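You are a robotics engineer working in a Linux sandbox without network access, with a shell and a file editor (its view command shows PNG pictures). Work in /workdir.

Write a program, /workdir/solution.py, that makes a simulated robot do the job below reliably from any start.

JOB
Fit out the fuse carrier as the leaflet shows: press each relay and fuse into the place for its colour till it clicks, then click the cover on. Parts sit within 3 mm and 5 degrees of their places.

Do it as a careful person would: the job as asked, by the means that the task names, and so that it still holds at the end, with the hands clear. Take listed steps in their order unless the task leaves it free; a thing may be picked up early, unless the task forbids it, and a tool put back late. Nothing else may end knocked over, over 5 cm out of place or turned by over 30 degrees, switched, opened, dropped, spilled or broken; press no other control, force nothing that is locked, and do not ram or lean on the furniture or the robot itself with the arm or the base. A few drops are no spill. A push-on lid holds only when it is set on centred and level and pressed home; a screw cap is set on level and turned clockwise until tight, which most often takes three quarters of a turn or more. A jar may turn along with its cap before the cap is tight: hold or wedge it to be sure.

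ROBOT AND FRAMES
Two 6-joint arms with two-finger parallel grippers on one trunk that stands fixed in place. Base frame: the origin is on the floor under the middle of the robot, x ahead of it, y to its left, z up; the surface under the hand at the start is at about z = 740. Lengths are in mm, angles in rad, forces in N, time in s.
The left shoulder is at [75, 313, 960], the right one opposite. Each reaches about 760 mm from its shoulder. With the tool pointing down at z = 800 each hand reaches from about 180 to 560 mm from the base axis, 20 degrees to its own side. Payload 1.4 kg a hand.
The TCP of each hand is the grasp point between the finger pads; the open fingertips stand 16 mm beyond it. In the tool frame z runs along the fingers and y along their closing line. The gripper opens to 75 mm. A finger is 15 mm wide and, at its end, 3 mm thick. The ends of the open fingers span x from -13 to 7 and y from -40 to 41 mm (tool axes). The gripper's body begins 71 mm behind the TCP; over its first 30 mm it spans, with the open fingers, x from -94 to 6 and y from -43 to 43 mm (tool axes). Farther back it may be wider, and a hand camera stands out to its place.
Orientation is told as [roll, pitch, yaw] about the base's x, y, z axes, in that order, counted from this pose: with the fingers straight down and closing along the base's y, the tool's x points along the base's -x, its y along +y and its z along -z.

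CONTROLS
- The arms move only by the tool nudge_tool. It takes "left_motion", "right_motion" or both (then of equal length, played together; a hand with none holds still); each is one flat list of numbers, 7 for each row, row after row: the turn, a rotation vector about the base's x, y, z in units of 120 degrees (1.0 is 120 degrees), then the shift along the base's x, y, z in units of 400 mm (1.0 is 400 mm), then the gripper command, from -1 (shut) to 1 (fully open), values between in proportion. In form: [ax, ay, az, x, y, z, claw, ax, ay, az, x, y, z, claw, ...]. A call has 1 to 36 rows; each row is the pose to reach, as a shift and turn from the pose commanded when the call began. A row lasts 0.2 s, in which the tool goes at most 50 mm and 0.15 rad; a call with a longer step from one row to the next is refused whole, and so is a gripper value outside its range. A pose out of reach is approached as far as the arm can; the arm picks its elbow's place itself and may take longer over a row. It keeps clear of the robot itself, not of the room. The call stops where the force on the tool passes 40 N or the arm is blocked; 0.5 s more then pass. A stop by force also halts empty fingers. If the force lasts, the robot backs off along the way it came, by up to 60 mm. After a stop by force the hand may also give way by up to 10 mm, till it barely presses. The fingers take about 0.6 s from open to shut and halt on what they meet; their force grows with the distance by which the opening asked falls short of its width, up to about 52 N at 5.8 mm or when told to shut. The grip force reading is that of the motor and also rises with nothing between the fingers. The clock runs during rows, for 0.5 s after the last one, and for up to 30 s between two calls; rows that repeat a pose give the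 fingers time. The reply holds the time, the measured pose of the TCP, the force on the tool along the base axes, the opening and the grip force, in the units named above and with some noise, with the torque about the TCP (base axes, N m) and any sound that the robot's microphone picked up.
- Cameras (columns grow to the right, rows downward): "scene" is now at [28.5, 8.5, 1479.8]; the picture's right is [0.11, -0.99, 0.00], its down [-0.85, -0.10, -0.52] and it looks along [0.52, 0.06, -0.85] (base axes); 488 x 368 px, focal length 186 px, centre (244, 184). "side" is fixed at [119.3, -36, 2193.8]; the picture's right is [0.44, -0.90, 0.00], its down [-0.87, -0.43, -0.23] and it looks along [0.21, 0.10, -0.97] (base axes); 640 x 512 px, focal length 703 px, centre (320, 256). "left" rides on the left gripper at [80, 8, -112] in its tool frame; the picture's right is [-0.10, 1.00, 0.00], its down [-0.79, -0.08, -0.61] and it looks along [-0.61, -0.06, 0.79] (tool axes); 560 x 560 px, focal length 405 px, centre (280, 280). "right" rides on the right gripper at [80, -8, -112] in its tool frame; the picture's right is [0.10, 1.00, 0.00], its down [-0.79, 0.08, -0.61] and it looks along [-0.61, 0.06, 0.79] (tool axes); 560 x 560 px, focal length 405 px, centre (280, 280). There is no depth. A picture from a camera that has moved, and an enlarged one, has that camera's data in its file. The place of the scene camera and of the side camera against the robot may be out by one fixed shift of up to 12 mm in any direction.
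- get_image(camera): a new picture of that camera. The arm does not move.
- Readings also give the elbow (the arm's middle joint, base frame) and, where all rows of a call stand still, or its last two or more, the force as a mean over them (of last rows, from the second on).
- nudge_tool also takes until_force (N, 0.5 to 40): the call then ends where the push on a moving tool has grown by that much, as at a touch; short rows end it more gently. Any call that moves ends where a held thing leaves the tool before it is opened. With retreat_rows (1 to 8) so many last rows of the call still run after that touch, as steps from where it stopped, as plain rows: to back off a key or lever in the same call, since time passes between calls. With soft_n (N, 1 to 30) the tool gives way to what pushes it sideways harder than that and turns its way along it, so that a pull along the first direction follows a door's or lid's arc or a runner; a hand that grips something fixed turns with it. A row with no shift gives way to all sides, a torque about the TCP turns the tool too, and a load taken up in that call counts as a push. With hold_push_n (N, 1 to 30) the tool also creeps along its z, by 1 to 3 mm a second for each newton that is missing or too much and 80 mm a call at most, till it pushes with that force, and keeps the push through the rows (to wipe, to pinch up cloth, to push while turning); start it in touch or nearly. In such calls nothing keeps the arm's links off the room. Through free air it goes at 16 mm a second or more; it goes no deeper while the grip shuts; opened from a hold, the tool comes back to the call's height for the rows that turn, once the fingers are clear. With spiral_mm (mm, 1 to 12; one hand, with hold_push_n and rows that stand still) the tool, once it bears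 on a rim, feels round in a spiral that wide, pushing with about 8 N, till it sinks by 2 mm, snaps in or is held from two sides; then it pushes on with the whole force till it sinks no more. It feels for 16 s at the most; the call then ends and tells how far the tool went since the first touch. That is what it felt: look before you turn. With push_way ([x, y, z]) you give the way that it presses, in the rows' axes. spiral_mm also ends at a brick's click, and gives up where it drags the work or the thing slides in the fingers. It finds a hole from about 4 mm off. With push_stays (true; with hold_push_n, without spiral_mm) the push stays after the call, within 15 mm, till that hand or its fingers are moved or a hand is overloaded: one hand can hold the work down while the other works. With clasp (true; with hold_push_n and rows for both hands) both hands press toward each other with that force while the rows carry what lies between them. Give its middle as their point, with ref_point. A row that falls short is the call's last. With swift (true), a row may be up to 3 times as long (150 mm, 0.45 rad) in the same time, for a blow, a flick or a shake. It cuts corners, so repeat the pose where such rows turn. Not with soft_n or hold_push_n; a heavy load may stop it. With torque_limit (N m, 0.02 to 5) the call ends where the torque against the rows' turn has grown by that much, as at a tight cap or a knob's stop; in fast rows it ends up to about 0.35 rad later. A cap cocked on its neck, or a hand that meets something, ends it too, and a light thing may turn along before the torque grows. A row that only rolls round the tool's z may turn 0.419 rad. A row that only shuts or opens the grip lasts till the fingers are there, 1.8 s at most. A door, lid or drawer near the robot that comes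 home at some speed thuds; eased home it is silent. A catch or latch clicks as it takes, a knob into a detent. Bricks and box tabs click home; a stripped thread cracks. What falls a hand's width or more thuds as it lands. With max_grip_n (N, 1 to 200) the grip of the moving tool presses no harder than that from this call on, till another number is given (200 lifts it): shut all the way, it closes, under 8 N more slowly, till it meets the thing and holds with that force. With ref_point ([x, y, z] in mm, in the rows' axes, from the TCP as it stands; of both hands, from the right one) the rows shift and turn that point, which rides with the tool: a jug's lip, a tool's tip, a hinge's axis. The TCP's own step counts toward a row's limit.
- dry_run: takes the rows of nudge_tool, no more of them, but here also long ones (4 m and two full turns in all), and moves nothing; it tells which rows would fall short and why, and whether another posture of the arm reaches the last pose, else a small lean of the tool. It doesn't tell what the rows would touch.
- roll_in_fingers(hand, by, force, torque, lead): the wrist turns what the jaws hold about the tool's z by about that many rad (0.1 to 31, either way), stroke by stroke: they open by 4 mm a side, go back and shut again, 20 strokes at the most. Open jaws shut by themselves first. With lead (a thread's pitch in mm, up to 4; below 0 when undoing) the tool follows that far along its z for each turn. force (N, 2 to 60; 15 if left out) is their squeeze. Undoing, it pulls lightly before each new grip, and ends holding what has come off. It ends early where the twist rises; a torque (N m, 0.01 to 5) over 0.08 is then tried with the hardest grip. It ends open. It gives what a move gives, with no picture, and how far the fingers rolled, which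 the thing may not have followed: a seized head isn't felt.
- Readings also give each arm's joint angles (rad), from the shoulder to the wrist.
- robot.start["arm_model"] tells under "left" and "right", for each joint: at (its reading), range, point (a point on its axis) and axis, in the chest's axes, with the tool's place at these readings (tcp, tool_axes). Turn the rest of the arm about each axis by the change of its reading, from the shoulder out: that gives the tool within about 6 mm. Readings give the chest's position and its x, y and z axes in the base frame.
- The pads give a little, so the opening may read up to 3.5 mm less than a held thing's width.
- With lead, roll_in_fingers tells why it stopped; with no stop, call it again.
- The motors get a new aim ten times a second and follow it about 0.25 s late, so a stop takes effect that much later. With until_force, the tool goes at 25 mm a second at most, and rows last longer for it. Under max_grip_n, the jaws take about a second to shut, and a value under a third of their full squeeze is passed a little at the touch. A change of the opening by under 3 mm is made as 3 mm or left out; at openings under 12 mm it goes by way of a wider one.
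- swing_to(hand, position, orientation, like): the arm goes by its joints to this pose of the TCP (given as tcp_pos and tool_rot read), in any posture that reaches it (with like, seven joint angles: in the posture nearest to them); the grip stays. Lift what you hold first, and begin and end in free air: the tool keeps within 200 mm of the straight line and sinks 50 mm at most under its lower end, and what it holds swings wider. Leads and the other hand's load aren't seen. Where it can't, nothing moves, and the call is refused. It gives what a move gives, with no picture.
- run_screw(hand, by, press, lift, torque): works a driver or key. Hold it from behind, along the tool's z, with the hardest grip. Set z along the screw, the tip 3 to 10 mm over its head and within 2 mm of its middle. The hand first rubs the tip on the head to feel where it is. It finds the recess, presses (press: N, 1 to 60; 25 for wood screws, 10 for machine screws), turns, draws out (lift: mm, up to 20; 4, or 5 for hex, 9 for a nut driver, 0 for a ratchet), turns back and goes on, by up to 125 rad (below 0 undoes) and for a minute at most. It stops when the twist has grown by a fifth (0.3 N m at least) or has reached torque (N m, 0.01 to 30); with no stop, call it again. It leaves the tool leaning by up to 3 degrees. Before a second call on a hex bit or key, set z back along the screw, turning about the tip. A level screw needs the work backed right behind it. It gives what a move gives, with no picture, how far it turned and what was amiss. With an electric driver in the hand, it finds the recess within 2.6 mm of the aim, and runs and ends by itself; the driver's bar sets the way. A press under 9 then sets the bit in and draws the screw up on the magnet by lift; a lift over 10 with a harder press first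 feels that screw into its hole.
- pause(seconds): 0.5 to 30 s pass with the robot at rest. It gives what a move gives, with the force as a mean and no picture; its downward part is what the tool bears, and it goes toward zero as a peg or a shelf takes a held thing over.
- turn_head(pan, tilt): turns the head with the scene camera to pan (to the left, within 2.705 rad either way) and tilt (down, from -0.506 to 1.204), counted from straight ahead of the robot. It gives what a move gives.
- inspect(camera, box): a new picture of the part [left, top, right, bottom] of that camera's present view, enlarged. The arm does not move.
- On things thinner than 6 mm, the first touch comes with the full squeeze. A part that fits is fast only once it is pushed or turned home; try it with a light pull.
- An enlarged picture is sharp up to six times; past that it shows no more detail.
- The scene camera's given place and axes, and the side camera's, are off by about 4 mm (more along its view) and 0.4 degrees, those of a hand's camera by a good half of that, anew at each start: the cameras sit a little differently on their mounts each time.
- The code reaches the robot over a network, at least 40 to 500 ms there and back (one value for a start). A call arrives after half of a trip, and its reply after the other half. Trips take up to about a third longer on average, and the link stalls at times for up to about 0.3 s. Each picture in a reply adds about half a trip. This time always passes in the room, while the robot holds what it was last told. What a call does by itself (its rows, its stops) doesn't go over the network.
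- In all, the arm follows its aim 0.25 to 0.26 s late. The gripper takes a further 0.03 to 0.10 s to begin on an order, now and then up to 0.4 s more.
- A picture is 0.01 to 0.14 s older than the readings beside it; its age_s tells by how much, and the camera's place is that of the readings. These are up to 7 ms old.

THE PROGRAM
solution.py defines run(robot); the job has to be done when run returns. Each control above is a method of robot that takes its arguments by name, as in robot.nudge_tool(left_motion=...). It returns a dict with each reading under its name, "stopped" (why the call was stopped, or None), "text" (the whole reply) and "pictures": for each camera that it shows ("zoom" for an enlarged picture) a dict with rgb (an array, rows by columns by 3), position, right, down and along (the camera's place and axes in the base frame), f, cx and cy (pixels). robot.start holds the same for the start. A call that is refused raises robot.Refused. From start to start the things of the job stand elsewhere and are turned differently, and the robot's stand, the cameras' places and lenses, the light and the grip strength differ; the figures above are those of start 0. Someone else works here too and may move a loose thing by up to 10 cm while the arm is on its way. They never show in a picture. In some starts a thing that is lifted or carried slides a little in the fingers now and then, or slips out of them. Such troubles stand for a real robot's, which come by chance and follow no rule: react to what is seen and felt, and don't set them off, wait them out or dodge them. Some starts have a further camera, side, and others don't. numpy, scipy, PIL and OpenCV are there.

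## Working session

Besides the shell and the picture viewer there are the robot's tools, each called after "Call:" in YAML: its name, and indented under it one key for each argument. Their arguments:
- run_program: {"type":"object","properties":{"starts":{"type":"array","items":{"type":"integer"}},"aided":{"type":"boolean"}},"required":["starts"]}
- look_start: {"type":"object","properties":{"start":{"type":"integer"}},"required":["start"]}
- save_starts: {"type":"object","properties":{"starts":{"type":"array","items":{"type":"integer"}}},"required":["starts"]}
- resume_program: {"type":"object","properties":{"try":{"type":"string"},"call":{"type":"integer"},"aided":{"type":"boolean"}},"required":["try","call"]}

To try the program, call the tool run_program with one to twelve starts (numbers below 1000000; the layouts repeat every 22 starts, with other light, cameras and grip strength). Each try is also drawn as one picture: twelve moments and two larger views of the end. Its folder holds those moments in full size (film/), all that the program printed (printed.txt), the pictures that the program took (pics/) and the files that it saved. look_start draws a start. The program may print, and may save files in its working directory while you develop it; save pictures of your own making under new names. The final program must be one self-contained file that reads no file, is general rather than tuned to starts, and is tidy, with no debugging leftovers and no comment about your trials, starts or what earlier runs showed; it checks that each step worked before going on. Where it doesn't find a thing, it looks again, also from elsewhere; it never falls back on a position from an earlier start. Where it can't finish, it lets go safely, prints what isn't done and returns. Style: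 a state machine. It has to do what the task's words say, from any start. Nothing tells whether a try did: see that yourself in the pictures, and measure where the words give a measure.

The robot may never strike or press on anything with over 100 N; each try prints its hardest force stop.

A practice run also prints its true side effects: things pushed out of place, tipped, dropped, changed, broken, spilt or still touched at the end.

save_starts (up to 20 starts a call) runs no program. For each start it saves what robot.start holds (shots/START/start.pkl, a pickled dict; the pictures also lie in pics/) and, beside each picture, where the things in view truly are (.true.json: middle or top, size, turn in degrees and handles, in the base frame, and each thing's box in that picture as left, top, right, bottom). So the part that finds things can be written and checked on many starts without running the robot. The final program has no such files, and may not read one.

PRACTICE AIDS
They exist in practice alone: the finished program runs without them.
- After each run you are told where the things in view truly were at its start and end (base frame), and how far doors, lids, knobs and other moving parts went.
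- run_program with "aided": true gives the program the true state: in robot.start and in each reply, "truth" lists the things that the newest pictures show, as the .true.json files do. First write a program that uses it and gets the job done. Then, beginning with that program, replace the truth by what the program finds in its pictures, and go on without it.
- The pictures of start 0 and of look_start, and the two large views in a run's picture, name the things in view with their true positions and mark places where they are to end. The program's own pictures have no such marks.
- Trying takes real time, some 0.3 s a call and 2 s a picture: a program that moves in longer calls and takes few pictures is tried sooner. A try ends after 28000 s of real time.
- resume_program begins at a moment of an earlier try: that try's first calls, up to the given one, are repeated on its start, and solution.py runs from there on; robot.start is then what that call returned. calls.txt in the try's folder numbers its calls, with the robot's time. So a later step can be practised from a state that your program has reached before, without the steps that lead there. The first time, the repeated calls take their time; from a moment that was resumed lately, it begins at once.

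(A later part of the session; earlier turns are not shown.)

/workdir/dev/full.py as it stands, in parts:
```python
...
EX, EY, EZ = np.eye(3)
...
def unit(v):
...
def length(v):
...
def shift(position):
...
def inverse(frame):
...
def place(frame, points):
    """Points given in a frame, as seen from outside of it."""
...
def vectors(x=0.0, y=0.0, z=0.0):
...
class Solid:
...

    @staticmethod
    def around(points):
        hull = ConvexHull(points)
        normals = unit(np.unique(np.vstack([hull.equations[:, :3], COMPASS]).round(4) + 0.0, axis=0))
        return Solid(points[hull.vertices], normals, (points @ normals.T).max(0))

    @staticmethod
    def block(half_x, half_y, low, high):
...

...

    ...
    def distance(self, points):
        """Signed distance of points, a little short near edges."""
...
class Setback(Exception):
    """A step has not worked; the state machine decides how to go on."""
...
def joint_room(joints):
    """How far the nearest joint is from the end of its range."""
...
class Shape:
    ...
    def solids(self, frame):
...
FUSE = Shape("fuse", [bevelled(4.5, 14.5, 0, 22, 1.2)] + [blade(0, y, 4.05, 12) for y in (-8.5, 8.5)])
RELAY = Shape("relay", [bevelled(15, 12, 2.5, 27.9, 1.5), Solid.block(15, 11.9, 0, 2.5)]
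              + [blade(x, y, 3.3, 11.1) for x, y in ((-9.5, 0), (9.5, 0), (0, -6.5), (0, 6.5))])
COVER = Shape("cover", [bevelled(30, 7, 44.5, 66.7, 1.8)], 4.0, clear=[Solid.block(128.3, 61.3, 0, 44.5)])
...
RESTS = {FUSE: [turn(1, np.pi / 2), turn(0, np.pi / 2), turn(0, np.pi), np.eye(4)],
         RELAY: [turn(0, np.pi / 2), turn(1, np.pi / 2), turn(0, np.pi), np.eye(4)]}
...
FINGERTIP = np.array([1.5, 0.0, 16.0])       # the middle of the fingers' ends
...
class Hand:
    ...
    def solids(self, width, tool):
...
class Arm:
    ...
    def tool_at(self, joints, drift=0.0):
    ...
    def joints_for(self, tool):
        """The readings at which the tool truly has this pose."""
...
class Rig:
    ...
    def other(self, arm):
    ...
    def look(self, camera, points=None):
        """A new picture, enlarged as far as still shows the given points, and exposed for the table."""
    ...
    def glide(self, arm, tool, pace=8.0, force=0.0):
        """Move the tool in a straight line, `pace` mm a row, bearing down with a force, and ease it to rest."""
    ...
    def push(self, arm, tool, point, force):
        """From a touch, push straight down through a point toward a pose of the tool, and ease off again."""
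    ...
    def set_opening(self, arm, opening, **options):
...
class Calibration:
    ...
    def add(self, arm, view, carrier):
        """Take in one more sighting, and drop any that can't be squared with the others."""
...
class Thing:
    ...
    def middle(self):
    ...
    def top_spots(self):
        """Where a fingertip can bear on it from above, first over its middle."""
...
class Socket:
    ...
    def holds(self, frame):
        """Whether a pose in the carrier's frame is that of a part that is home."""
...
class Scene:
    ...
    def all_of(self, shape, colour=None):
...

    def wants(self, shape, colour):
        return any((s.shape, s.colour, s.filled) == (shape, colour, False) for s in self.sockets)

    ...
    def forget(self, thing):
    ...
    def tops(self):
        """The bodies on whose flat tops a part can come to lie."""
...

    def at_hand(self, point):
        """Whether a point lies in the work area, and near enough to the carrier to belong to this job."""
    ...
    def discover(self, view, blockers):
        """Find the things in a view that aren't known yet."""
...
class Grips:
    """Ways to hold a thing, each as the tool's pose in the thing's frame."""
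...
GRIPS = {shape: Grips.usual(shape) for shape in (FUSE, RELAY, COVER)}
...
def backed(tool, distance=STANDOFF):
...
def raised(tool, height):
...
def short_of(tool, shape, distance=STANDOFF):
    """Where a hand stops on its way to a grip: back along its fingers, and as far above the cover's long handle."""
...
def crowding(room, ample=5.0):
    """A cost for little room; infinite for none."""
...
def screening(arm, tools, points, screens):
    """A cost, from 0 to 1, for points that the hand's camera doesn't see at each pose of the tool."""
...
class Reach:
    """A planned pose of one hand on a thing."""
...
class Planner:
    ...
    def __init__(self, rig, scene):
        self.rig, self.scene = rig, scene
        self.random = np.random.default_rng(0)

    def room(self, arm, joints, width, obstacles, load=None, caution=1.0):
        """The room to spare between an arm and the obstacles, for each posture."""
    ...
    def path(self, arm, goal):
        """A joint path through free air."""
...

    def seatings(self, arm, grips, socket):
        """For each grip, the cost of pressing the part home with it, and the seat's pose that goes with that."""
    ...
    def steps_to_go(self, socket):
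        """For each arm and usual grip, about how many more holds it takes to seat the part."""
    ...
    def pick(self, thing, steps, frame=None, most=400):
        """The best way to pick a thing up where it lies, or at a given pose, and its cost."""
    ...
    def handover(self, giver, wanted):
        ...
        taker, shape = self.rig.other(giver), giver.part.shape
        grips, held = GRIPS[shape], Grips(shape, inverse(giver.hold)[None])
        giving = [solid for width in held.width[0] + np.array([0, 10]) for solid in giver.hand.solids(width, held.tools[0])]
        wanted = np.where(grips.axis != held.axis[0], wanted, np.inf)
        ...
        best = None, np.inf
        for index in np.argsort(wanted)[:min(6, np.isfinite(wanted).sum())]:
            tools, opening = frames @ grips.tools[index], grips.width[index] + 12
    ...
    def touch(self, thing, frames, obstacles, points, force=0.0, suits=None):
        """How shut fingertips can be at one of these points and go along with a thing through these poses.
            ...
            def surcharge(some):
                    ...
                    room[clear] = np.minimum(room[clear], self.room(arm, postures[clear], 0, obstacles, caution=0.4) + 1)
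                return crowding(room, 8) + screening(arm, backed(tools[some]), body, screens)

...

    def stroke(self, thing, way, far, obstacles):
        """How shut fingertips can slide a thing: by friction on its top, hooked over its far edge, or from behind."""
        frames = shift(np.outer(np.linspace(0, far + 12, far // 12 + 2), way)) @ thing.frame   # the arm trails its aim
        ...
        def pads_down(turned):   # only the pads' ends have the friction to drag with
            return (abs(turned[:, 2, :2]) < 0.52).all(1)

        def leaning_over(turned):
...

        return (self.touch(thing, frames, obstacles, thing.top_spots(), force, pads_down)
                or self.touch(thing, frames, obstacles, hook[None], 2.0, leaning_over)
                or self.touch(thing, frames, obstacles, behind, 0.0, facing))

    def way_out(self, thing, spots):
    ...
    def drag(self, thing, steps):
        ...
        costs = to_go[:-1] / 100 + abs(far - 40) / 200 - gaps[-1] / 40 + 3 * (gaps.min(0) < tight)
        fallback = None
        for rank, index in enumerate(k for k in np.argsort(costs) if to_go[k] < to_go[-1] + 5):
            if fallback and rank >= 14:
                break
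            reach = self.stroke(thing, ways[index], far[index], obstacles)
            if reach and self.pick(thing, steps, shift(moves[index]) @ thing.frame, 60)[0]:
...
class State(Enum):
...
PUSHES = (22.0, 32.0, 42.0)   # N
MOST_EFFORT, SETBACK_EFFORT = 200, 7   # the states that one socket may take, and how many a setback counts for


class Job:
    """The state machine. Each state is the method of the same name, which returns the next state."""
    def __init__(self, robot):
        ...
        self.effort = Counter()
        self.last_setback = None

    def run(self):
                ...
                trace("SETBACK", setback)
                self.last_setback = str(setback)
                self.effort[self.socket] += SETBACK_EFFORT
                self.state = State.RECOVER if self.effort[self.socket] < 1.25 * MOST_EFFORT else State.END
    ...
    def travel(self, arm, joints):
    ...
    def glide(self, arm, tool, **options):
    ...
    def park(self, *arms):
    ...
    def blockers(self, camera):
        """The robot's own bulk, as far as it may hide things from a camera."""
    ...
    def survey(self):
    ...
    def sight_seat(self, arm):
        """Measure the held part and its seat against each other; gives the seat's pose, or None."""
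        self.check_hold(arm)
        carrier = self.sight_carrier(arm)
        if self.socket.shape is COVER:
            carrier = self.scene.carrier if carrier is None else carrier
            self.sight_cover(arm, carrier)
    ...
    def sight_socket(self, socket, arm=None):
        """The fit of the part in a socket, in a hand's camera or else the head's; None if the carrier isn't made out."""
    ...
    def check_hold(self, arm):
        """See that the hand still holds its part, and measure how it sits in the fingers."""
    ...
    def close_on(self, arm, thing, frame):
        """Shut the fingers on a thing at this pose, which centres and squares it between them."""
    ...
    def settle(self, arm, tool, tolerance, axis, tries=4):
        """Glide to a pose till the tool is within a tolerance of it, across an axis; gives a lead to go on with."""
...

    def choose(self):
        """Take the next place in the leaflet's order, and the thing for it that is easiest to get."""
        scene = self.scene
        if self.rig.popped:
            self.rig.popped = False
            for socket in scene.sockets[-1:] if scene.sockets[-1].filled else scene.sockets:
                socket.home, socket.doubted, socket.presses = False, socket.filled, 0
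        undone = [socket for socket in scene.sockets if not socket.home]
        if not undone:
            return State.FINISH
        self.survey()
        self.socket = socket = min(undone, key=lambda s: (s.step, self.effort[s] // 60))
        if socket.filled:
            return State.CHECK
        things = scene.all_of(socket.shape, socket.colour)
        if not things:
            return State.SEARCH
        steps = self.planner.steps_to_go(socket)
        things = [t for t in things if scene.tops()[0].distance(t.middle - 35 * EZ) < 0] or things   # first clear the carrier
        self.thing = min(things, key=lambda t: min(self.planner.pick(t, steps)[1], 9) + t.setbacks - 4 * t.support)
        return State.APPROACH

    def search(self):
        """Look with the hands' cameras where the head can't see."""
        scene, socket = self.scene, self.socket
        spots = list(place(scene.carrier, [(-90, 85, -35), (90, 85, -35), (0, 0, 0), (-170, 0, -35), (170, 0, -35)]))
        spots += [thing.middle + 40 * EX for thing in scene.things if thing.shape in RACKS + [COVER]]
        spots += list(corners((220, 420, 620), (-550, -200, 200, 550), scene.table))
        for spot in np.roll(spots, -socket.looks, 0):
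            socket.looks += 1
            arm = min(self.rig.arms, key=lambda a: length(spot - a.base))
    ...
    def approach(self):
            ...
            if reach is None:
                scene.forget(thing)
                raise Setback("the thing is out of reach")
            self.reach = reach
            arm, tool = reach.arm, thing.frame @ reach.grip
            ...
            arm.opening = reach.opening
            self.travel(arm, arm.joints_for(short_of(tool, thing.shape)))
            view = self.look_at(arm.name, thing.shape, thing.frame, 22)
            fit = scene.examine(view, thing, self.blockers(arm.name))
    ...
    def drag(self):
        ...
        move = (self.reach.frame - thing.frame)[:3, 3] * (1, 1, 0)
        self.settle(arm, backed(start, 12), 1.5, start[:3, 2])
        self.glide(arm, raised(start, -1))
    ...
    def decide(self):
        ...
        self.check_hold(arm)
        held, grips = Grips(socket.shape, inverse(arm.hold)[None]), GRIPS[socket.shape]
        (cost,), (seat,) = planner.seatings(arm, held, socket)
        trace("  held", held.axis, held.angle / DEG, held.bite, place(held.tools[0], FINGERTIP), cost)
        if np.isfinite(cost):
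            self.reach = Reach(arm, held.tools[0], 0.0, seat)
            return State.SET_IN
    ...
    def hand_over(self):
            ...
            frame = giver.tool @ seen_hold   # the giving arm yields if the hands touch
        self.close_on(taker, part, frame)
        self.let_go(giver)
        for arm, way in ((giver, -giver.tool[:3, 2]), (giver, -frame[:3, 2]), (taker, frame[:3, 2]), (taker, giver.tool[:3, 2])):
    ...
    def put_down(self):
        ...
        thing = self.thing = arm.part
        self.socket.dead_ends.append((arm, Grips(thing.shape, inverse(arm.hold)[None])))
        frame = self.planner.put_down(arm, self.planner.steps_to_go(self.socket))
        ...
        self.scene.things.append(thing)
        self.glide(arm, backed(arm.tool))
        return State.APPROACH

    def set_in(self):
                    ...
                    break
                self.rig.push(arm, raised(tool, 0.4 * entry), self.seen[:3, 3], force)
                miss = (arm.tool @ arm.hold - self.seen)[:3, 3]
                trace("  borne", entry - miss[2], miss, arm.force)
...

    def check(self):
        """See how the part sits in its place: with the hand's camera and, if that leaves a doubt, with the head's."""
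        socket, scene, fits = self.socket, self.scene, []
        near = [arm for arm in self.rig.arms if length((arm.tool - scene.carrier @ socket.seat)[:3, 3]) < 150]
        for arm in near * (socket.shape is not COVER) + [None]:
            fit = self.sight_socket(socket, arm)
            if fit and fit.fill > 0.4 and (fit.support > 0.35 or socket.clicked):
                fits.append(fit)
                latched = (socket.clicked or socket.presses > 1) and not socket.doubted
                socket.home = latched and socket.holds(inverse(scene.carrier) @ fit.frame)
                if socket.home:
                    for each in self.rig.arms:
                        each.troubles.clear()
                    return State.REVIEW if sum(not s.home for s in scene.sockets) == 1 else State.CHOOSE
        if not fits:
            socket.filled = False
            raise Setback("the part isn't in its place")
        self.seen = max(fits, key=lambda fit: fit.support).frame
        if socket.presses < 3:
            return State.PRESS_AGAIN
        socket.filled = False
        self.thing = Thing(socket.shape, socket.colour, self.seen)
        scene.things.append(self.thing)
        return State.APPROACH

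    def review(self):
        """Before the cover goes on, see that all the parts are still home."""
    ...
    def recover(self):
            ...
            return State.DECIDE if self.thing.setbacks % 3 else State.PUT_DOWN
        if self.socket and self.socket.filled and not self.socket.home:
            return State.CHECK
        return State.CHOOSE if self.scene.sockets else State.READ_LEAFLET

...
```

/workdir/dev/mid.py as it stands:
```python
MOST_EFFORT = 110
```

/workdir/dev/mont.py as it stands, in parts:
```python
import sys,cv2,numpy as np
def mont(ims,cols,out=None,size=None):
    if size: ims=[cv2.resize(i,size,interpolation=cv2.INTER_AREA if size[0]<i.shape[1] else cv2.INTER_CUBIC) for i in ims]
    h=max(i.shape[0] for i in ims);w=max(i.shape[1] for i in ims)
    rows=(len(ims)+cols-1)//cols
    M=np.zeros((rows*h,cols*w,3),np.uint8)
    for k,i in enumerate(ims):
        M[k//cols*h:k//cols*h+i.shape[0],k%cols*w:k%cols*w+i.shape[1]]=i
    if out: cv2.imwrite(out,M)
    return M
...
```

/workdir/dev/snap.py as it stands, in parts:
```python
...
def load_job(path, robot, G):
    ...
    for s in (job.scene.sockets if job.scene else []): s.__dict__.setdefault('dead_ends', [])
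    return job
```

```bash
cd /workdir/dev && cat > e37.py <<'EOF'
from rep import *
rep('''        grips, held = GRIPS[shape], Grips(shape, inverse(giver.hold)[None])
''','''        usual, held = GRIPS[shape].tools, Grips.of(giver)
        eased = shift(2 * EZ - 3 * unit(usual[:, :3, 0] * (1, 1, 0))) @ usual   # farther from the giving fingers
        grips, wanted = Grips(shape, np.vstack([usual, eased])), np.r_[wanted, wanted + 0.15]
''')
rep("[:min(6, np.isfinite(wanted).sum())]","[:min(9, np.isfinite(wanted).sum())]")
rep('''    @staticmethod
    def usual(shape):''','''    @staticmethod
    def of(arm):
        """The one grip that a hand has on its part."""
        return Grips(arm.part.shape, inverse(arm.hold)[None])

    @staticmethod
    def usual(shape):''')
rep("Grips(socket.shape, inverse(arm.hold)[None])","Grips.of(arm)")
rep("Grips(thing.shape, inverse(arm.hold)[None])","Grips.of(arm)")
rep('''        if np.isfinite(cost):
            self.reach = Reach(arm, held''','''        if np.isfinite(cost) and held.bite[0] > LEAST_BITE:
            self.reach = Reach(arm, held''')
rep('''MOST_EFFORT, SETBACK_EFFORT =''','''LEAST_BITE = 0.3   # the share of the pads that must bear on a part to press it home
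MOST_EFFORT, SETBACK_EFFORT =''')
rep('''        self.close_on(taker, part, frame)
''','''        if Grips(part.shape, (inverse(frame) @ taker.tool)[None]).bite[0] < LEAST_BITE:
            self.glide(taker, backed(taker.tool))
            return State.PUT_DOWN
        self.close_on(taker, part, frame)
''')
# a part lost over its place
rep('''                self.rig.push(arm, raised(tool, 0.4 * entry), self.seen[:3, 3], force)
''','''                if stopped := self.rig.push(arm, raised(tool, 0.4 * entry), self.seen[:3, 3], force):
                    raise Setback(stopped)
''')
rep('''                self.last_setback = str(setback)
''','''                self.last_setback, self.failed_state = str(setback), self.state
''')
rep('''        self.last_setback = None
''','''        self.last_setback = self.failed_state = None
''')
rep('''        if self.socket and self.socket.filled and not self.socket.home:
            return State.CHECK
''','''        if self.failed_state in (State.SET_IN, State.PRESS, State.PRESS_AGAIN):   # the part may stand in its place
            return State.CHECK
''')
redef('def check(self):','''
    def check(self):
        """See how the part sits in its place: with the hand's camera and, if that leaves a doubt, with the head's."""
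        socket, scene, fits = self.socket, self.scene, []
        near = [arm for arm in self.rig.arms if length((arm.tool - scene.carrier @ socket.seat)[:3, 3]) < 150]
        for arm in near * (socket.shape is not COVER) + [None]:
            fit = self.sight_socket(socket, arm)
            if fit and (fit.fill > 0.4 if socket.clicked else fit.fill > 0.55 and fit.support > 0.4):
                fits.append(fit)
                latched = (socket.clicked or socket.presses > 1) and not socket.doubted
                if latched and socket.holds(inverse(scene.carrier) @ fit.frame):
                    socket.filled = socket.home = True
                    for each in self.rig.arms:
                        each.troubles.clear()
                    return State.REVIEW if sum(not s.home for s in scene.sockets) == 1 else State.CHOOSE
        socket.filled = bool(fits) and socket.presses < 3
        if not fits:
            self.last_setback, socket.clicked = "the part isn't in its place", False
            return State.CHOOSE
        self.seen = max(fits, key=lambda fit: fit.support).frame
        if socket.filled:
            return State.PRESS_AGAIN
        self.thing = Thing(socket.shape, socket.colour, self.seen)
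        scene.things.append(self.thing)
        return State.APPROACH
''')
# early fetch
redef('def choose(self):','''
    def choose(self):
        """Take the next place in the leaflet's order, and the thing for it that is easiest to get.

        A part that lies on the carrier or close behind it is fetched first, as seated ones would hem it in.
        """
        scene = self.scene
        if self.rig.popped:
            self.rig.popped = False
            for socket in scene.sockets[-1:] if scene.sockets[-1].filled else scene.sockets:
                socket.home, socket.doubted, socket.presses = False, socket.filled, 0
        undone = sorted((s for s in scene.sockets if not s.home), key=lambda s: (s.step, self.effort[s] // PATIENCE))
        if not undone:
            return State.FINISH
        self.survey()
        for socket in sorted(undone, key=lambda s: s.shape is RELAY):
            for thing in scene.all_of(socket.shape, socket.colour):
                if scene.by_carrier(thing) and not socket.filled and self.effort[socket] < PATIENCE:
                    self.socket, self.thing = socket, thing
                    return State.APPROACH
        self.socket = socket = undone[0]
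        if socket.filled:
            return State.CHECK
        things = scene.all_of(socket.shape, socket.colour)
        if not things:
            return State.SEARCH
        steps = self.planner.steps_to_go(socket)
        self.thing = min(things, key=lambda t: min(self.planner.pick(t, steps)[1], 9) + t.setbacks - 4 * t.support)
        return State.APPROACH
''')
rep('''MOST_EFFORT, SETBACK_EFFORT = 200, 7   # the states that one socket may take, and how many a setback counts for
''','''# Effort on one socket, in states: after which others get their turn, the most, and what a setback counts for.
PATIENCE, MOST_EFFORT, SETBACK_EFFORT = 60, 200, 7
''')
rep('''    def at_hand(self, point):''','''    def by_carrier(self, thing):
        """Whether a relay or fuse lies on the carrier or close behind it."""
        spots = vectors(thing.middle[0] - np.array([0, 55]), thing.middle[1], self.table + 20)
        return thing.shape in RESTS and self.tops()[0].distance(spots).min() < 0

    def at_hand(self, point):''')
rep('''    def wants(self, shape, colour):''','''    def due(self, socket):
        return all(other.home for other in self.sockets if other.step < socket.step)

    def wants(self, shape, colour):''')
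rep('''        self.check_hold(arm)
        held, grips = Grips.of''','''        self.check_hold(arm)
        if not self.scene.due(socket):
            return State.PUT_DOWN
        held, grips = Grips.of''')
rep('''        self.glide(arm, backed(arm.tool))
        return State.APPROACH
''','''        self.glide(arm, backed(arm.tool))
        return State.APPROACH if self.scene.due(self.socket) and not self.socket.landings else State.CHOOSE
''')
rep('''            self.travel(arm, arm.joints_for(short_of(tool, thing.shape)))
''','''            self.travel(arm, planner.lookout(arm, tool, thing))
''')
rep('''    def seatings(self''','''    def lookout(self, arm, tool, thing):
        """The posture in which a hand stops to look at a thing: short of it, and high enough to see it past the others."""
        tools = raised(short_of(tool, thing.shape), np.array([0, 25, 50, 80]))
        joints = arm.joints_for(tools)
        costs = screening(arm, tools, thing.solids()[0].corners, self.scene.solids(thing)) + (0, 0.2, 0.25, 0.3)
        return joints[np.argmin(costs + [joint_room(posture) < -0.02 for posture in joints])]

    def seatings(self''')
rep("return crowding(room, 8) + screening(arm","return crowding(room, 8) + 2 * screening(arm")
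rep('''                scene.forget(thing)
                raise Setback("the thing isn't where''','''                scene.forget(thing)
                scene.discover(self.rig.look(arm.name), self.blockers(arm.name))
                raise Setback("the thing isn't where''')
EOF
python e37.py; cd ..; python build.py lib; grep -n "def joint_room" -A3 src/*.py; cd dev; cat > x10.py <<'EOF'
"""the cover check on an empty seat, and least bites of covers"""
from off import *
import os
for d in sorted(glob.glob('/workdir/runs/029*')+glob.glob('/workdir/runs/03*')):
    run=os.path.basename(d); L=[l.split() for l in open(d+'/log.txt') if 'STATE APPROACH cover' in l]
    if not L: continue
    w=L[0]; v=lv(run,int(w[1][1:])); job=lj(run,f'{int(w[0][1:]):04d}_{w[4]}')
    job.look_at=lambda *a: v; job.park=lambda *a: None
    f=job.sight_socket(job.socket); print(run,'%.2f %.2f'%(f.support,f.fill),[' '.join(l.split()[5:8]) for l in open(d+'/log.txt') if 'sits cover' in l],[l.split('[')[3] for l in open(d+'/log.txt') if ' held [' in l][-1])
EOF
python x10.py
```

```text
src/b_kinematics.py:47:def joint_room(joints):
src/b_kinematics.py-48-    """How far the nearest joint is from the end of its range."""
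src/b_kinematics.py-49-    return np.minimum(joints - JOINT_LOW, JOINT_HIGH - joints).min(-1)
src/b_kinematics.py-50-
029_start15 0.42 0.56 ['True 0.82 0.98'] 1.] 
029_start16 0.31 0.62 ['True 0.85 0.97'] 0.86] 
029_start17 0.33 0.69 ['True 0.82 0.98'] 1.] 
029_start18 0.31 0.68 ['True 0.80 0.98'] 0.86] 
029_start19 0.40 0.56 ['True 0.84 0.98'] 1.] 
029_start20 0.33 0.67 ['True 0.80 0.97'] 0.83] 
030_start2 0.36 0.51 ['True 0.81 0.98'] 1.] 
030_start21 0.33 0.60 ['True 0.79 0.98'] 0.84] 
030_start25 0.40 0.59 ['True 0.81 0.98'] 1.] 
030_start27 0.30 0.66 ['True 0.83 0.98'] 0.86] 
030_start28 0.31 0.63 ['True 0.82 0.98'] 0.82] 
030_start36 0.34 0.69 ['True 0.82 0.98'] 1.] 
031_start31 0.34 0.65 ['True 0.80 0.98'] 0.94] 
```

```bash
cd /workdir/dev && cat > e38.py <<'EOF'
from rep import *
rep("else fit.fill > 0.55 and fit.support > 0.4):","else fit.fill + fit.support > 1.15):")
rep("np.argmin(costs + [joint_room(posture) < -0.02 for posture in joints])","np.argmin(costs + (joint_room(joints) < -0.02))")
rep('''        return State.APPROACH if self.scene.due(self.socket) and not self.socket.landings else State.CHOOSE
''','''        if self.socket.landings:   # something may stand in its place
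            return State.CHECK
        return State.APPROACH if self.scene.due(self.socket) else State.CHOOSE
''')
rep('''        if self.failed_state in (State.SET_IN, State.PRESS, State.PRESS_AGAIN):   # the part may stand in its place
            return State.CHECK
''','''        if self.failed_state in (State.SEARCH, State.SET_IN, State.PRESS, State.PRESS_AGAIN):
            return State.CHECK   # the part may stand in its place
''')
EOF
python e38.py; cd ..; python build.py lib; python build.py dev/mid.py
```

```text
(no output)
```

Call:
run_program:
  starts: [8,27,5,33]
  aided: true

```text
start 8: the program ran to its end; ended at 2117 s after 1510 calls; force stops 0; side effects: none; picture: runs/032_start8/film.png
truly, at the start (base frame, mm): blade fuse middle [540.0, 125.0, 744.0], turned 178.0 degrees; blade fuse middle [706.0, 217.0, 744.0], turned -25.0 degrees; blade fuse middle [700.0, 147.0, 744.0], turned -33.0 degrees; blade fuse middle [425.0, 263.0, 744.0], turned 113.0 degrees; blade fuse middle [389.0, -24.0, 744.0], turned -162.0 degrees; blade fuse middle [523.0, 377.0, 744.0], turned 121.0 degrees; blade fuse middle [638.0, -15.0, 747.0], turned -8.0 degrees; blade fuse middle [432.0, 53.0, 744.0], turned -114.0 degrees; relay middle [401.0, -171.0, 752.0], turned -160.0 degrees; relay middle [360.0, -422.0, 752.0], turned -127.0 degrees; relay middle [480.0, -212.0, 755.0], turned -135.0 degrees; relay middle [529.0, -498.0, 752.0], turned 177.0 degrees; fuse cover middle [649.0, -355.0, 773.0], turned -7.0 degrees; relay rack middle [442.0, -337.0, 750.0], turned -98.0 degrees; fuse rack middle [559.0, 222.0, 750.0], turned -98.0 degrees
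truly, at the end (base frame, mm): blade fuse middle [513.0, -87.0, 785.0], turned -98.0 degrees; blade fuse middle [505.0, -142.0, 785.0], turned 82.0 degrees; blade fuse middle [526.0, -4.0, 785.0], turned -98.0 degrees; blade fuse middle [522.0, -32.0, 785.0], turned 82.0 degrees; blade fuse middle [518.0, -59.0, 785.0], turned 82.0 degrees; blade fuse middle [534.0, 52.0, 785.0], turned 82.0 degrees; blade fuse middle [509.0, -115.0, 785.0], turned 82.0 degrees; blade fuse middle [530.0, 24.0, 785.0], turned 82.0 degrees; relay middle [584.0, 30.0, 789.0], turned 83.0 degrees; relay middle [576.0, -25.0, 789.0], turned 82.0 degrees; relay middle [568.0, -81.0, 789.0], turned 82.0 degrees; relay middle [560.0, -136.0, 789.0], turned 81.0 degrees; fuse cover middle [545.0, -49.0, 806.0], turned 82.0 degrees; relay rack middle [441.0, -338.0, 750.0], turned -98.0 degrees
Done: all relays and fuses and the cover are home.

start 27: the program ran to its end; ended at 1735 s after 1049 calls; force stops 0; side effects: none; picture: runs/032_start27/film.png
truly, at the start (base frame, mm): blade fuse middle [507.0, 133.0, 744.0], turned -13.0 degrees; blade fuse middle [571.0, 396.0, 744.0], turned 55.0 degrees; blade fuse middle [374.0, 69.0, 744.0], turned 119.0 degrees; blade fuse middle [706.0, 290.0, 744.0], turned 153.0 degrees; blade fuse middle [632.0, 198.0, 744.0], turned -133.0 degrees; blade fuse middle [638.0, -63.0, 744.0], turned 174.0 degrees; blade fuse middle [398.0, -58.0, 744.0], turned 49.0 degrees; blade fuse middle [588.0, -31.0, 744.0], turned -73.0 degrees; relay middle [287.0, -47.0, 752.0], turned 131.0 degrees; relay middle [313.0, -373.0, 752.0], turned -1.0 degrees; relay middle [618.0, -121.0, 752.0], turned 39.0 degrees; relay middle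 [321.0, -294.0, 752.0], turned 136.0 degrees; fuse cover middle [580.0, -384.0, 773.0], turned 78.0 degrees; relay rack middle [401.0, -334.0, 750.0], turned -96.0 degrees; fuse rack middle [500.0, 228.0, 750.0], turned -96.0 degrees
truly, at the end (base frame, mm): blade fuse middle [464.0, -82.0, 785.0], turned 84.0 degrees; blade fuse middle [477.0, 29.0, 785.0], turned 84.0 degrees; blade fuse middle [473.0, 2.0, 785.0], turned 84.0 degrees; blade fuse middle [461.0, -110.0, 785.0], turned 84.0 degrees; blade fuse middle [467.0, -54.0, 785.0], turned -96.0 degrees; blade fuse middle [480.0, 57.0, 785.0], turned 84.0 degrees; blade fuse middle [470.0, -26.0, 785.0], turned 84.0 degrees; blade fuse middle [458.0, -138.0, 785.0], turned 84.0 degrees; relay middle [531.0, 37.0, 789.0], turned 83.0 degrees; relay middle [524.0, -18.0, 789.0], turned 84.0 degrees; relay middle [518.0, -74.0, 789.0], turned 84.0 degrees; relay middle [512.0, -130.0, 789.0], turned -97.0 degrees; fuse cover middle [494.0, -43.0, 806.0], turned 83.0 degrees; relay rack middle [401.0, -334.0, 750.0], turned -96.0 degrees
Done: all relays and fuses and the cover are home.

start 5: the program ran to its end; ended at 1520 s after 976 calls; force stops 0; side effects: none; picture: runs/032_start5/film.png
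truly, at the start (base frame, mm): blade fuse middle [507.0, 133.0, 744.0], turned -13.0 degrees; blade fuse middle [571.0, 396.0, 744.0], turned 55.0 degrees; blade fuse middle [374.0, 69.0, 744.0], turned 119.0 degrees; blade fuse middle [706.0, 290.0, 744.0], turned 153.0 degrees; blade fuse middle [632.0, 198.0, 744.0], turned -133.0 degrees; blade fuse middle [638.0, -63.0, 744.0], turned 174.0 degrees; blade fuse middle [398.0, -58.0, 744.0], turned 49.0 degrees; blade fuse middle [588.0, -31.0, 744.0], turned -73.0 degrees; relay middle [287.0, -47.0, 752.0], turned 131.0 degrees; relay middle [313.0, -373.0, 752.0], turned -1.0 degrees; relay middle [618.0, -121.0, 752.0], turned 39.0 degrees; relay middle [321.0, -294.0, 752.0], turned 136.0 degrees; fuse cover middle [580.0, -384.0, 773.0], turned 78.0 degrees; relay rack middle [401.0, -334.0, 750.0], turned -96.0 degrees; fuse rack middle [500.0, 228.0, 750.0], turned -96.0 degrees
truly, at the end (base frame, mm): blade fuse middle [464.0, -82.0, 785.0], turned 84.0 degrees; blade fuse middle [458.0, -138.0, 785.0], turned 84.0 degrees; blade fuse middle [473.0, 2.0, 785.0], turned -96.0 degrees; blade fuse middle [461.0, -110.0, 785.0], turned -96.0 degrees; blade fuse middle [467.0, -54.0, 785.0], turned -96.0 degrees; blade fuse middle [480.0, 57.0, 785.0], turned -96.0 degrees; blade fuse middle [470.0, -26.0, 785.0], turned 84.0 degrees; blade fuse middle [476.0, 29.0, 785.0], turned -96.0 degrees; relay middle [531.0, 37.0, 789.0], turned 83.0 degrees; relay middle [524.0, -18.0, 789.0], turned 84.0 degrees; relay middle [518.0, -74.0, 789.0], turned 83.0 degrees; relay middle [512.0, -130.0, 789.0], turned 83.0 degrees; fuse cover middle [494.0, -43.0, 806.0], turned 84.0 degrees; relay rack middle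 [401.0, -334.0, 750.0], turned -96.0 degrees
Done: all relays and fuses and the cover are home.

start 33: the program ran to its end; ended at 1600 s after 1072 calls; force stops 0; side effects: none; picture: runs/032_start33/film.png
truly, at the start (base frame, mm): blade fuse middle [264.0, 271.0, 744.0], turned 112.0 degrees; blade fuse middle [337.0, 360.0, 744.0], turned 62.0 degrees; blade fuse middle [342.0, 292.0, 744.0], turned -23.0 degrees; blade fuse middle [509.0, 437.0, 744.0], turned -144.0 degrees; blade fuse middle [586.0, 164.0, 744.0], turned 148.0 degrees; blade fuse middle [342.0, 161.0, 744.0], turned -143.0 degrees; blade fuse middle [590.0, 103.0, 744.0], turned -40.0 degrees; blade fuse middle [627.0, 31.0, 744.0], turned 110.0 degrees; relay middle [407.0, -281.0, 752.0], turned -173.0 degrees; relay middle [336.0, -164.0, 752.0], turned -101.0 degrees; relay middle [501.0, -160.0, 754.0], turned -11.0 degrees; relay middle [576.0, -152.0, 755.0], turned 72.0 degrees; fuse cover middle [697.0, -327.0, 773.0], turned 47.0 degrees; fuse rack middle [456.0, 278.0, 750.0], turned -84.0 degrees; relay rack middle [484.0, -293.0, 750.0], turned -84.0 degrees
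truly, at the end (base frame, mm): blade fuse middle [489.0, -32.0, 785.0], turned 96.0 degrees; blade fuse middle [477.0, 79.0, 785.0], turned 96.0 degrees; blade fuse middle [480.0, 51.0, 785.0], turned 96.0 degrees; blade fuse middle [483.0, 23.0, 785.0], turned 96.0 degrees; blade fuse middle [486.0, -5.0, 785.0], turned -84.0 degrees; blade fuse middle [474.0, 107.0, 785.0], turned -84.0 degrees; blade fuse middle [492.0, -60.0, 785.0], turned 96.0 degrees; blade fuse middle [496.0, -88.0, 785.0], turned 96.0 degrees; relay middle [528.0, 99.0, 789.0], turned 96.0 degrees; relay middle [534.0, 43.0, 789.0], turned 97.0 degrees; relay middle [540.0, -13.0, 789.0], turned 97.0 degrees; relay middle [546.0, -68.0, 789.0], turned 96.0 degrees; fuse cover middle [510.0, 12.0, 806.0], turned 97.0 degrees
Done: all relays and fuses and the cover are home.
```

```bash
cd /workdir && cat > dev/s <<'EOF'
#!/bin/bash
/workdir/dev/sm "$@" | sed -E 's/ [A-Z][0-9]@[0-9]+:(aD)*ag(Pag)?H?s\.{1,2}pc//g; s/stopped in row [0-9]+ \((left|right) hand\): //g; s/<stopped in row>//g'
EOF
chmod +x dev/s; dev/s 032; df -h /workdir | tail -1; du -sh runs
```

```text
032_start27  F2@123:aD K2@216:a[c220 the thing isn't where it was]ags.pcV cover@1022:ags.pc$ 1246s
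032_start33  F4@117:aD K4@305:?agPa[c403 the thing isn't where it was]ags.pcV cover@1035:ags..pc$ 1190s
032_start5  K2@117:a[c121 the thing isn't where it was] F2@138:agPV cover@948:ags.pc$ 1129s
032_start8  F4@123:aDaDaDaDaDaDaDaDaDaD K3@551:ag[c560 the fingers are 0 mm apart, so they don't hold the]ag[c587 =]agPags..pc F3@883:aDagH<the arm can't >[c927 the arm can't go there]H[c932 no clear path]Hs.pcV cover@1482:ags.pc$ 1671s
/dev/vda        252G   15G   67G  18% /
13G	runs
```

```bash
cd /workdir && dev/lg 032_start8 123 420 | grep -E "reach |seen" | cut -c1-130 | head -30; dev/lg 032_start8 551 590 | grep -E "reach |seen|at grasp|settle" | cut -c1-150;  dev/lg 032_start8 920 935 | grep -E "TEXT|path|handover" | cut -c1-330; dev/lg 032_start33 388 420 | grep -vE "path|settle" | cut -c1-150
```

```text
c123 v33 144s   reach left orange [634.5 -19.61 751.7 ] 0.00 [79.53]
c126 v34 150s   seen 0.49 0.87 0.74 [ 24.76 -16.42 -18.1 63.81 -48.86 152.47] -0.20
c126 v34 159s   reach left orange [636.16 -18.61 749.05] 0.00 [-97.22]
c129 v35 165s   seen 0.77 0.94 0.93 [-3.04 5.52 -3.02 -8.49 -5.59 -2.15] 0.15
c156 v37 187s   reach left orange [634.69 -19.36 751.9 ] 0.00 [80.84]
c159 v38 193s   seen 0.58 0.93 0.87 [ 21.09 -13.67 -16.47 52.44 -34.13 148.28] -1.96
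c159 v38 201s   reach left orange [636.25 -17.93 747.78] 0.00 [-82.67]
c162 v39 205s   seen 0.75 0.93 0.95 [-1.51 -1.97 -0.05 4.69 -2.61 6.29] 0.34
c186 v41 224s   reach left orange [635.53 -19.05 751.96] 0.00 [75.12]
c189 v42 229s   seen 0.77 0.94 0.97 [ 20.52 -15.87 -16.6 53.84 -41.44 156.85] -0.26
c189 v42 235s   reach left orange [635.9 -17.3 747.19] 0.00 [-99.67]
c192 v43 239s   seen 0.81 0.93 1.00 [-0.01 1.03 0.37 0.11 0.42 0.03] 0.21
c216 v45 265s   reach left orange [637.22 -12.99 747.97] 0.00 [-82.48]
c219 v46 271s   seen 0.83 0.95 1.00 [ 0.73 1.98 0.43 -0.55 -0.89 1.1 ] 0.61
c246 v48 298s   reach left orange [637.21 -12.99 748.16] 0.00 [-82.7]
c249 v49 305s   seen 0.82 0.95 1.00 [ 0.36 1.54 0.09 -1.23 -1.59 1.13] 0.59
c274 v51 331s   reach left orange [637.27 -12.93 747.97] 0.00 [-82.56]
c277 v52 337s   seen 0.83 0.95 1.00 [ 0.19 1.01 0.1 -0.79 -0.98 1.22] 0.32
c301 v54 362s   reach left orange [637.29 -12.99 747.99] 0.00 [-82.88]
c304 v55 368s   seen 0.81 0.95 0.99 [-0.47 -0.83 -0.01 -1.32 -1.44 1.1 ] 0.31
c330 v57 396s   reach left orange [637.89 -13.05 747.56] 0.00 [-82.93]
c333 v58 402s   seen 0.83 0.95 1.00 [ 0.67 0.31 -0.49 -0.51 -1.31 1.58] -0.28
c357 v60 429s   reach left orange [638.38 -13.31 747.26] 0.00 [-83.82]
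c360 v61 435s   seen 0.84 0.95 1.00 [ 0.75 -0.86 -0.01 -0.35 -0.8 1.52] -0.06
c385 v63 470s   reach left orange [639.63 -16.16 744.41] 0.00 [-94.94]
c388 v64 478s   seen 0.81 0.93 1.00 [-0.12 0.25 0.41 -0.52 -0.6 1.55] 0.31
c414 v66 498s   reach left black [ 399.13 -162.51 751.91] 42.00 [60.]
c417 v67 502s   seen 0.89 0.84 1.00 [ 0.13 -1.21 -0.34 0.07 0.23 -0.05] -0.42
c551 v90 639s   reach left black [ 475.87 -204.79 754.43] 36.00 [37.5]
c554 v91 644s   seen 0.44 0.85 0.97 [-9.32 0.27 1.33 4.08 -1.8 14.17] 0.19
c554 v91 645s   reach left black [ 468.35 -200.62 755.55] 36.00 [37.5]
c557 v92 647s   seen 0.71 0.90 0.98 [-3.78 1.97 2.04 -1.87 4.44 4.83] 1.16
c558 v92 647s   settle [ 0.09 -0.67 -0.07]
c559 v92 648s   at grasp [-0.37 -0.58 0.06 -0.33 -0.13 0.05] [-1.1 2.1 0.3] 0.18
c580 v94 661s   reach right black [ 463.87 -198. 755.55] 42.00 [37.5]
c583 v95 666s   seen 0.55 0.56 0.81 [ 3.08 -2.43 -0.48 -1.34 -2.82 -4.57] 0.99
c584 v95 667s   settle [-0.65 -1.23 -1.56]
c585 v95 667s   settle [ 0.21 -1.21 -0.55]
c586 v95 668s   at grasp [ 0.09 0.96 -0.27 -0.3 -0.06 -0.27] [-0.1 0.4 1.2] 0.05
c924 v157 1041s   handover 2.47 [1.51 1.54 1.73]
c927 v157 1050s   TEXT right hand out of reach, approached as far as the arm can: row 27 (row 27: the arm would meet the other arm; short by 24.0 mm and 0.105 rad)
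c928 v158 1054s   handover 2.59 [1.5 1.52 1.75]
c932 v158 1063s SETBACK no clear path
c933 v159 1067s   handover 2.66 [1.5 1.51 1.76]
c388 v93 433s   at grasp [ 0.52 -0.87 0.43 0.14 0.02 -0.15] [-1.4 -0.9 0. ] 0.36
c390 v93 435s STATE DECIDE K4 t=629
c391 v94 436s   hold right 29.00 0.71 0.48 0.88 [-2.6 0.11 3.3 0.19 -0.01 -0.08]
c391 v94 436s   held [0] [-104.96] [0.61] [-0.12 2.12 10.51] inf
c391 v94 436s STATE PUT_DOWN K4 t=629
c391 v94 436s   put down -0.37 0.36 1.19
c395 v94 441s   laid [-0.46 0.24 -2.4 -0.02 0.35 -0.01] [331.35 -0.5 751.93]
c397 v94 443s STATE APPROACH K4 t=641
c397 v94 443s   reach left blue [340. 12. 751.93] 42.00 [90.]
c403 v96 450s SETBACK the thing isn't where it was
c403 v96 450s STATE RECOVER K4 t=653
c403 v96 450s STATE CHOOSE K4 t=653
c418 v98 457s gone relay black [ 584.36 -148.83 755.18] 0.08 0.01 1.00
c418 v98 458s STATE APPROACH K4 t=661
c418 v98 458s   reach left blue [254.26 22.81 751.93] 42.00 [-52.5]
```

```bash
cd /workdir/dev && cat > x3.py <<'EOF'
from off import *
ims=[]
for n,st in ((91,'0557_GRASP'),(92,'0557_GRASP'),(95,'0583_GRASP'),(46,'0219_DRAG'),(58,'0333_DRAG')):
    job=lj('032_start8',st); ims.append(wire(lv('032_start8',n),job.thing.shape,job.seen,45,400,str(n)))
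v=lv('032_start8',45); job=lj('032_start8','0219_DRAG'); ims.append(wire(v,FUSE,job.seen,70,400))
cv2.imwrite('/tmp/a.png',np.vstack([np.hstack(ims[:3]),np.hstack(ims[3:])]))
r=job.reach; print(r.force,(r.frame-job.thing.frame)[:3,3],(job.seen@r.grip)[:3,:3],place(job.seen@r.grip,FINGERTIP),place(job.seen,FUSE.middle),job.seen[2,:3])
for m in moves('032_start8'):
    if 219<m['call']<228: print(m['call'],place(r.arm.tool_at(m['q1']),FINGERTIP),place(r.arm.tool_at(m['aims'][-1]),FINGERTIP),m['force'])
EOF
python x3.py; python tr.py 032_start8 480 -212 30 | cut -c1-150 | head; python tr.py 032_start33 331 0 90 | cut -c1-150 | head -5; grep -n "def wire" off.py
```

```text
3.15 [ 35.71 135.16   0.01] [[ 0.31  0.88  0.36]
 [ 0.83 -0.07 -0.55]
 [-0.46  0.47 -0.76]] [638.71 -14.81 756.22] [638.34 -11.09 748.53] [-0.94  0.01  0.33]
220 [636.63  -9.93 767.73] [634.55  -9.74 760.23] [-1.2  1.3  1.3]
221 [632.37  -5.95 761.81] [634.73  -7.72 770.42] [ 2.9 -0.7 -0.2]
222 [635.35  -8.82 767.12] [633.21  -9.56 760.04] [-2.2  1.3  0.7]
223 [635.06  -7.92 764.76] [636.52 -10.63 771.77] [ 2.  -0.4 -1.1]
224 [638.06 -13.84 755.53] [636.15 -14.96 748.21] [-1.9  1.3  1. ]
225 [648.5   32.1  753.19] [637.31  47.76 738.16] [ 2.9 -1.9  1.5]
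226 [650.77  83.09 743.22] [648.66  91.93 739.51] [-1.  -1.3  0.3]
227 [655.02 103.99 742.72] [654.47 127.69 723.55] [-0.9 -2.4  2.8]
c9 v1 relay 480 -212 755 y-135 t83
c565 v93 relay 490 -218 754 y-167 t75
c622 v101 relay 489 -217 786 y-167 t75
c402 v95 relay 253 16 752 y150 t90
c426 v100 relay 253 19 785 y150 t90
c652 v149  fuse 357 84 833 y75 t35
c664 v152  fuse 357 84 832 y75 t36
22:def wire(v,shape,frame,radius=None,size=240,text=''):
```

View /tmp/a.png

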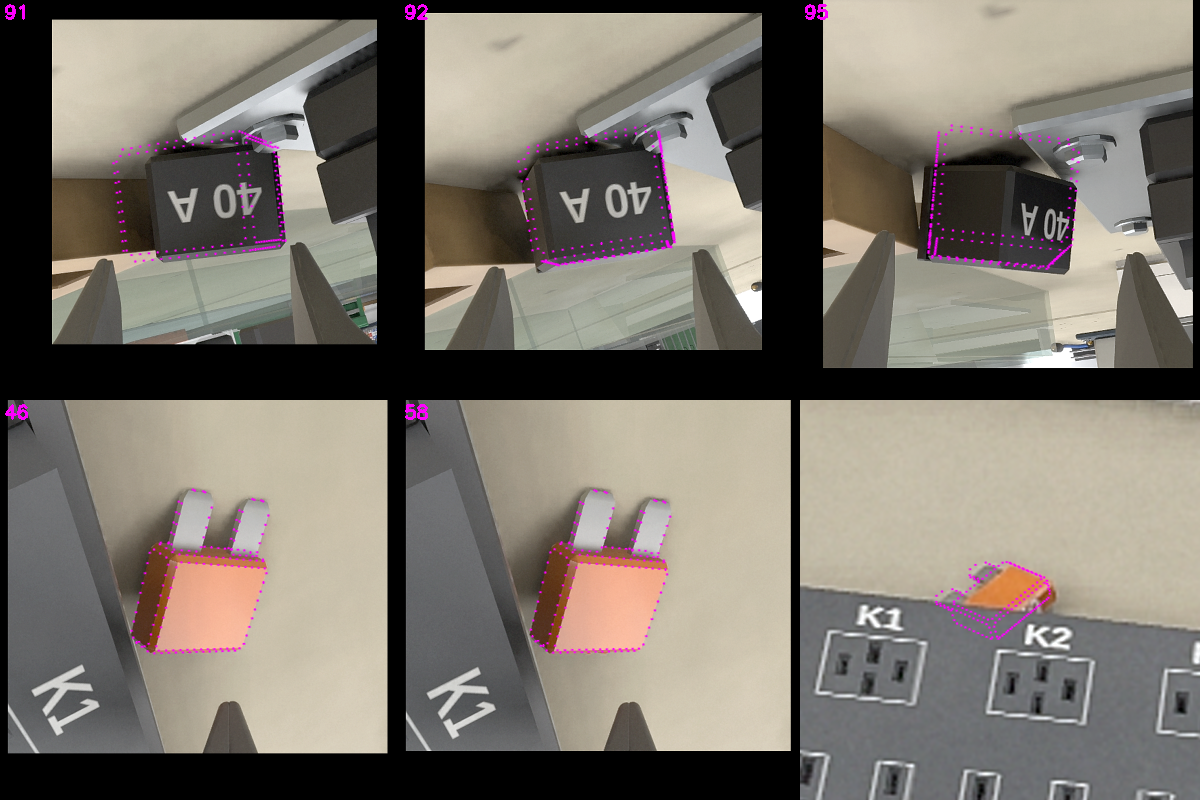

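```bash
cd /workdir/dev && cat > e39.py <<'EOF'
from rep import *
rep('''        self.random = np.random.default_rng(0)
''','''        self.random = np.random.default_rng(0)
        self.drags = []   # where each drag so far began, and its way
''')
rep('''    def stroke(self, thing, way, far, obstacles):
''','''    def stroke(self, thing, way, far, obstacles, attempt):
''')
rep('''            return (abs(turned[:, 2, :2]) < 0.52).all(1)
''','''            return (abs(unit(thing.frame[:3, :3] @ np.round(thing.frame[2, :3])) @ turned)[:, :2] < 0.52).all(1)
''')
rep('''        return (self.touch(thing, frames, obstacles, thing.top_spots(), force, pads_down)
                or self.touch(thing, frames, obstacles, hook[None], 2.0, leaning_over)
                or self.touch(thing, frames, obstacles, behind, 0.0, facing))
''','''        methods = [(thing.top_spots(), force, pads_down), (hook[None], 2.0, leaning_over), (behind, 0.0, facing)]
        reaches = (self.touch(thing, frames, obstacles, *method) for method in methods[::-1 if attempt % 2 else 1])
        return next(filter(None, reaches), None)
''')
rep('''        fallback = None
''','''        futile = [way for spot, way in self.drags if length(spot - thing.middle) < 10]
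        costs += sum(np.exp(8 * (ways @ way - 1)) for way in futile[1:])
        fallback = None
''')
rep("far[index], obstacles)","far[index], obstacles, len(futile))")
rep('''        self.settle(arm, backed(start, 12), 1.5''','''        self.planner.drags.append((thing.middle, unit(move)))
        self.settle(arm, backed(start, 12), 1.5''')
EOF
python e39.py; cat > inject.py <<'EOF'
MOST_EFFORT = 130
_set_in, _dropped = Job.set_in, set()
def _dropping(self):
    rng = np.random.default_rng(int(abs(self.scene.carrier[1, 3]) * 100) + len(_dropped))
    if self.socket.name not in _dropped and self.socket.shape is not COVER:
        _dropped.add(self.socket.name)
        if rng.random() < (0.7 if self.socket.colour == 'black' else 0.35):
            arm = self.holder
            self.park(self.rig.other(arm))
            tool = self.scene.carrier @ self.reach.frame @ inverse(arm.hold)
            self.travel(arm, arm.joints_for(shift(np.r_[rng.normal(0, 12, 2), rng.uniform(45, 70)]) @ tool))
            self.rig.set_opening(arm, arm.spread + 8); self.rig.set_opening(arm, 0.0)
            raise Setback('INJECTED')
    return _set_in(self)
Job.set_in = _dropping
EOF
cd ..; sed -i "s/    return job$/    if job.planner: job.planner.__dict__.setdefault('drags', [])\n    return job/" dev/snap.py; python build.py lib; python build.py dev/inject.py; rm -rf runs/0[01]*/views runs/02[0-4]*/views runs/0[012]*/pics
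```

```text
(no output)
```

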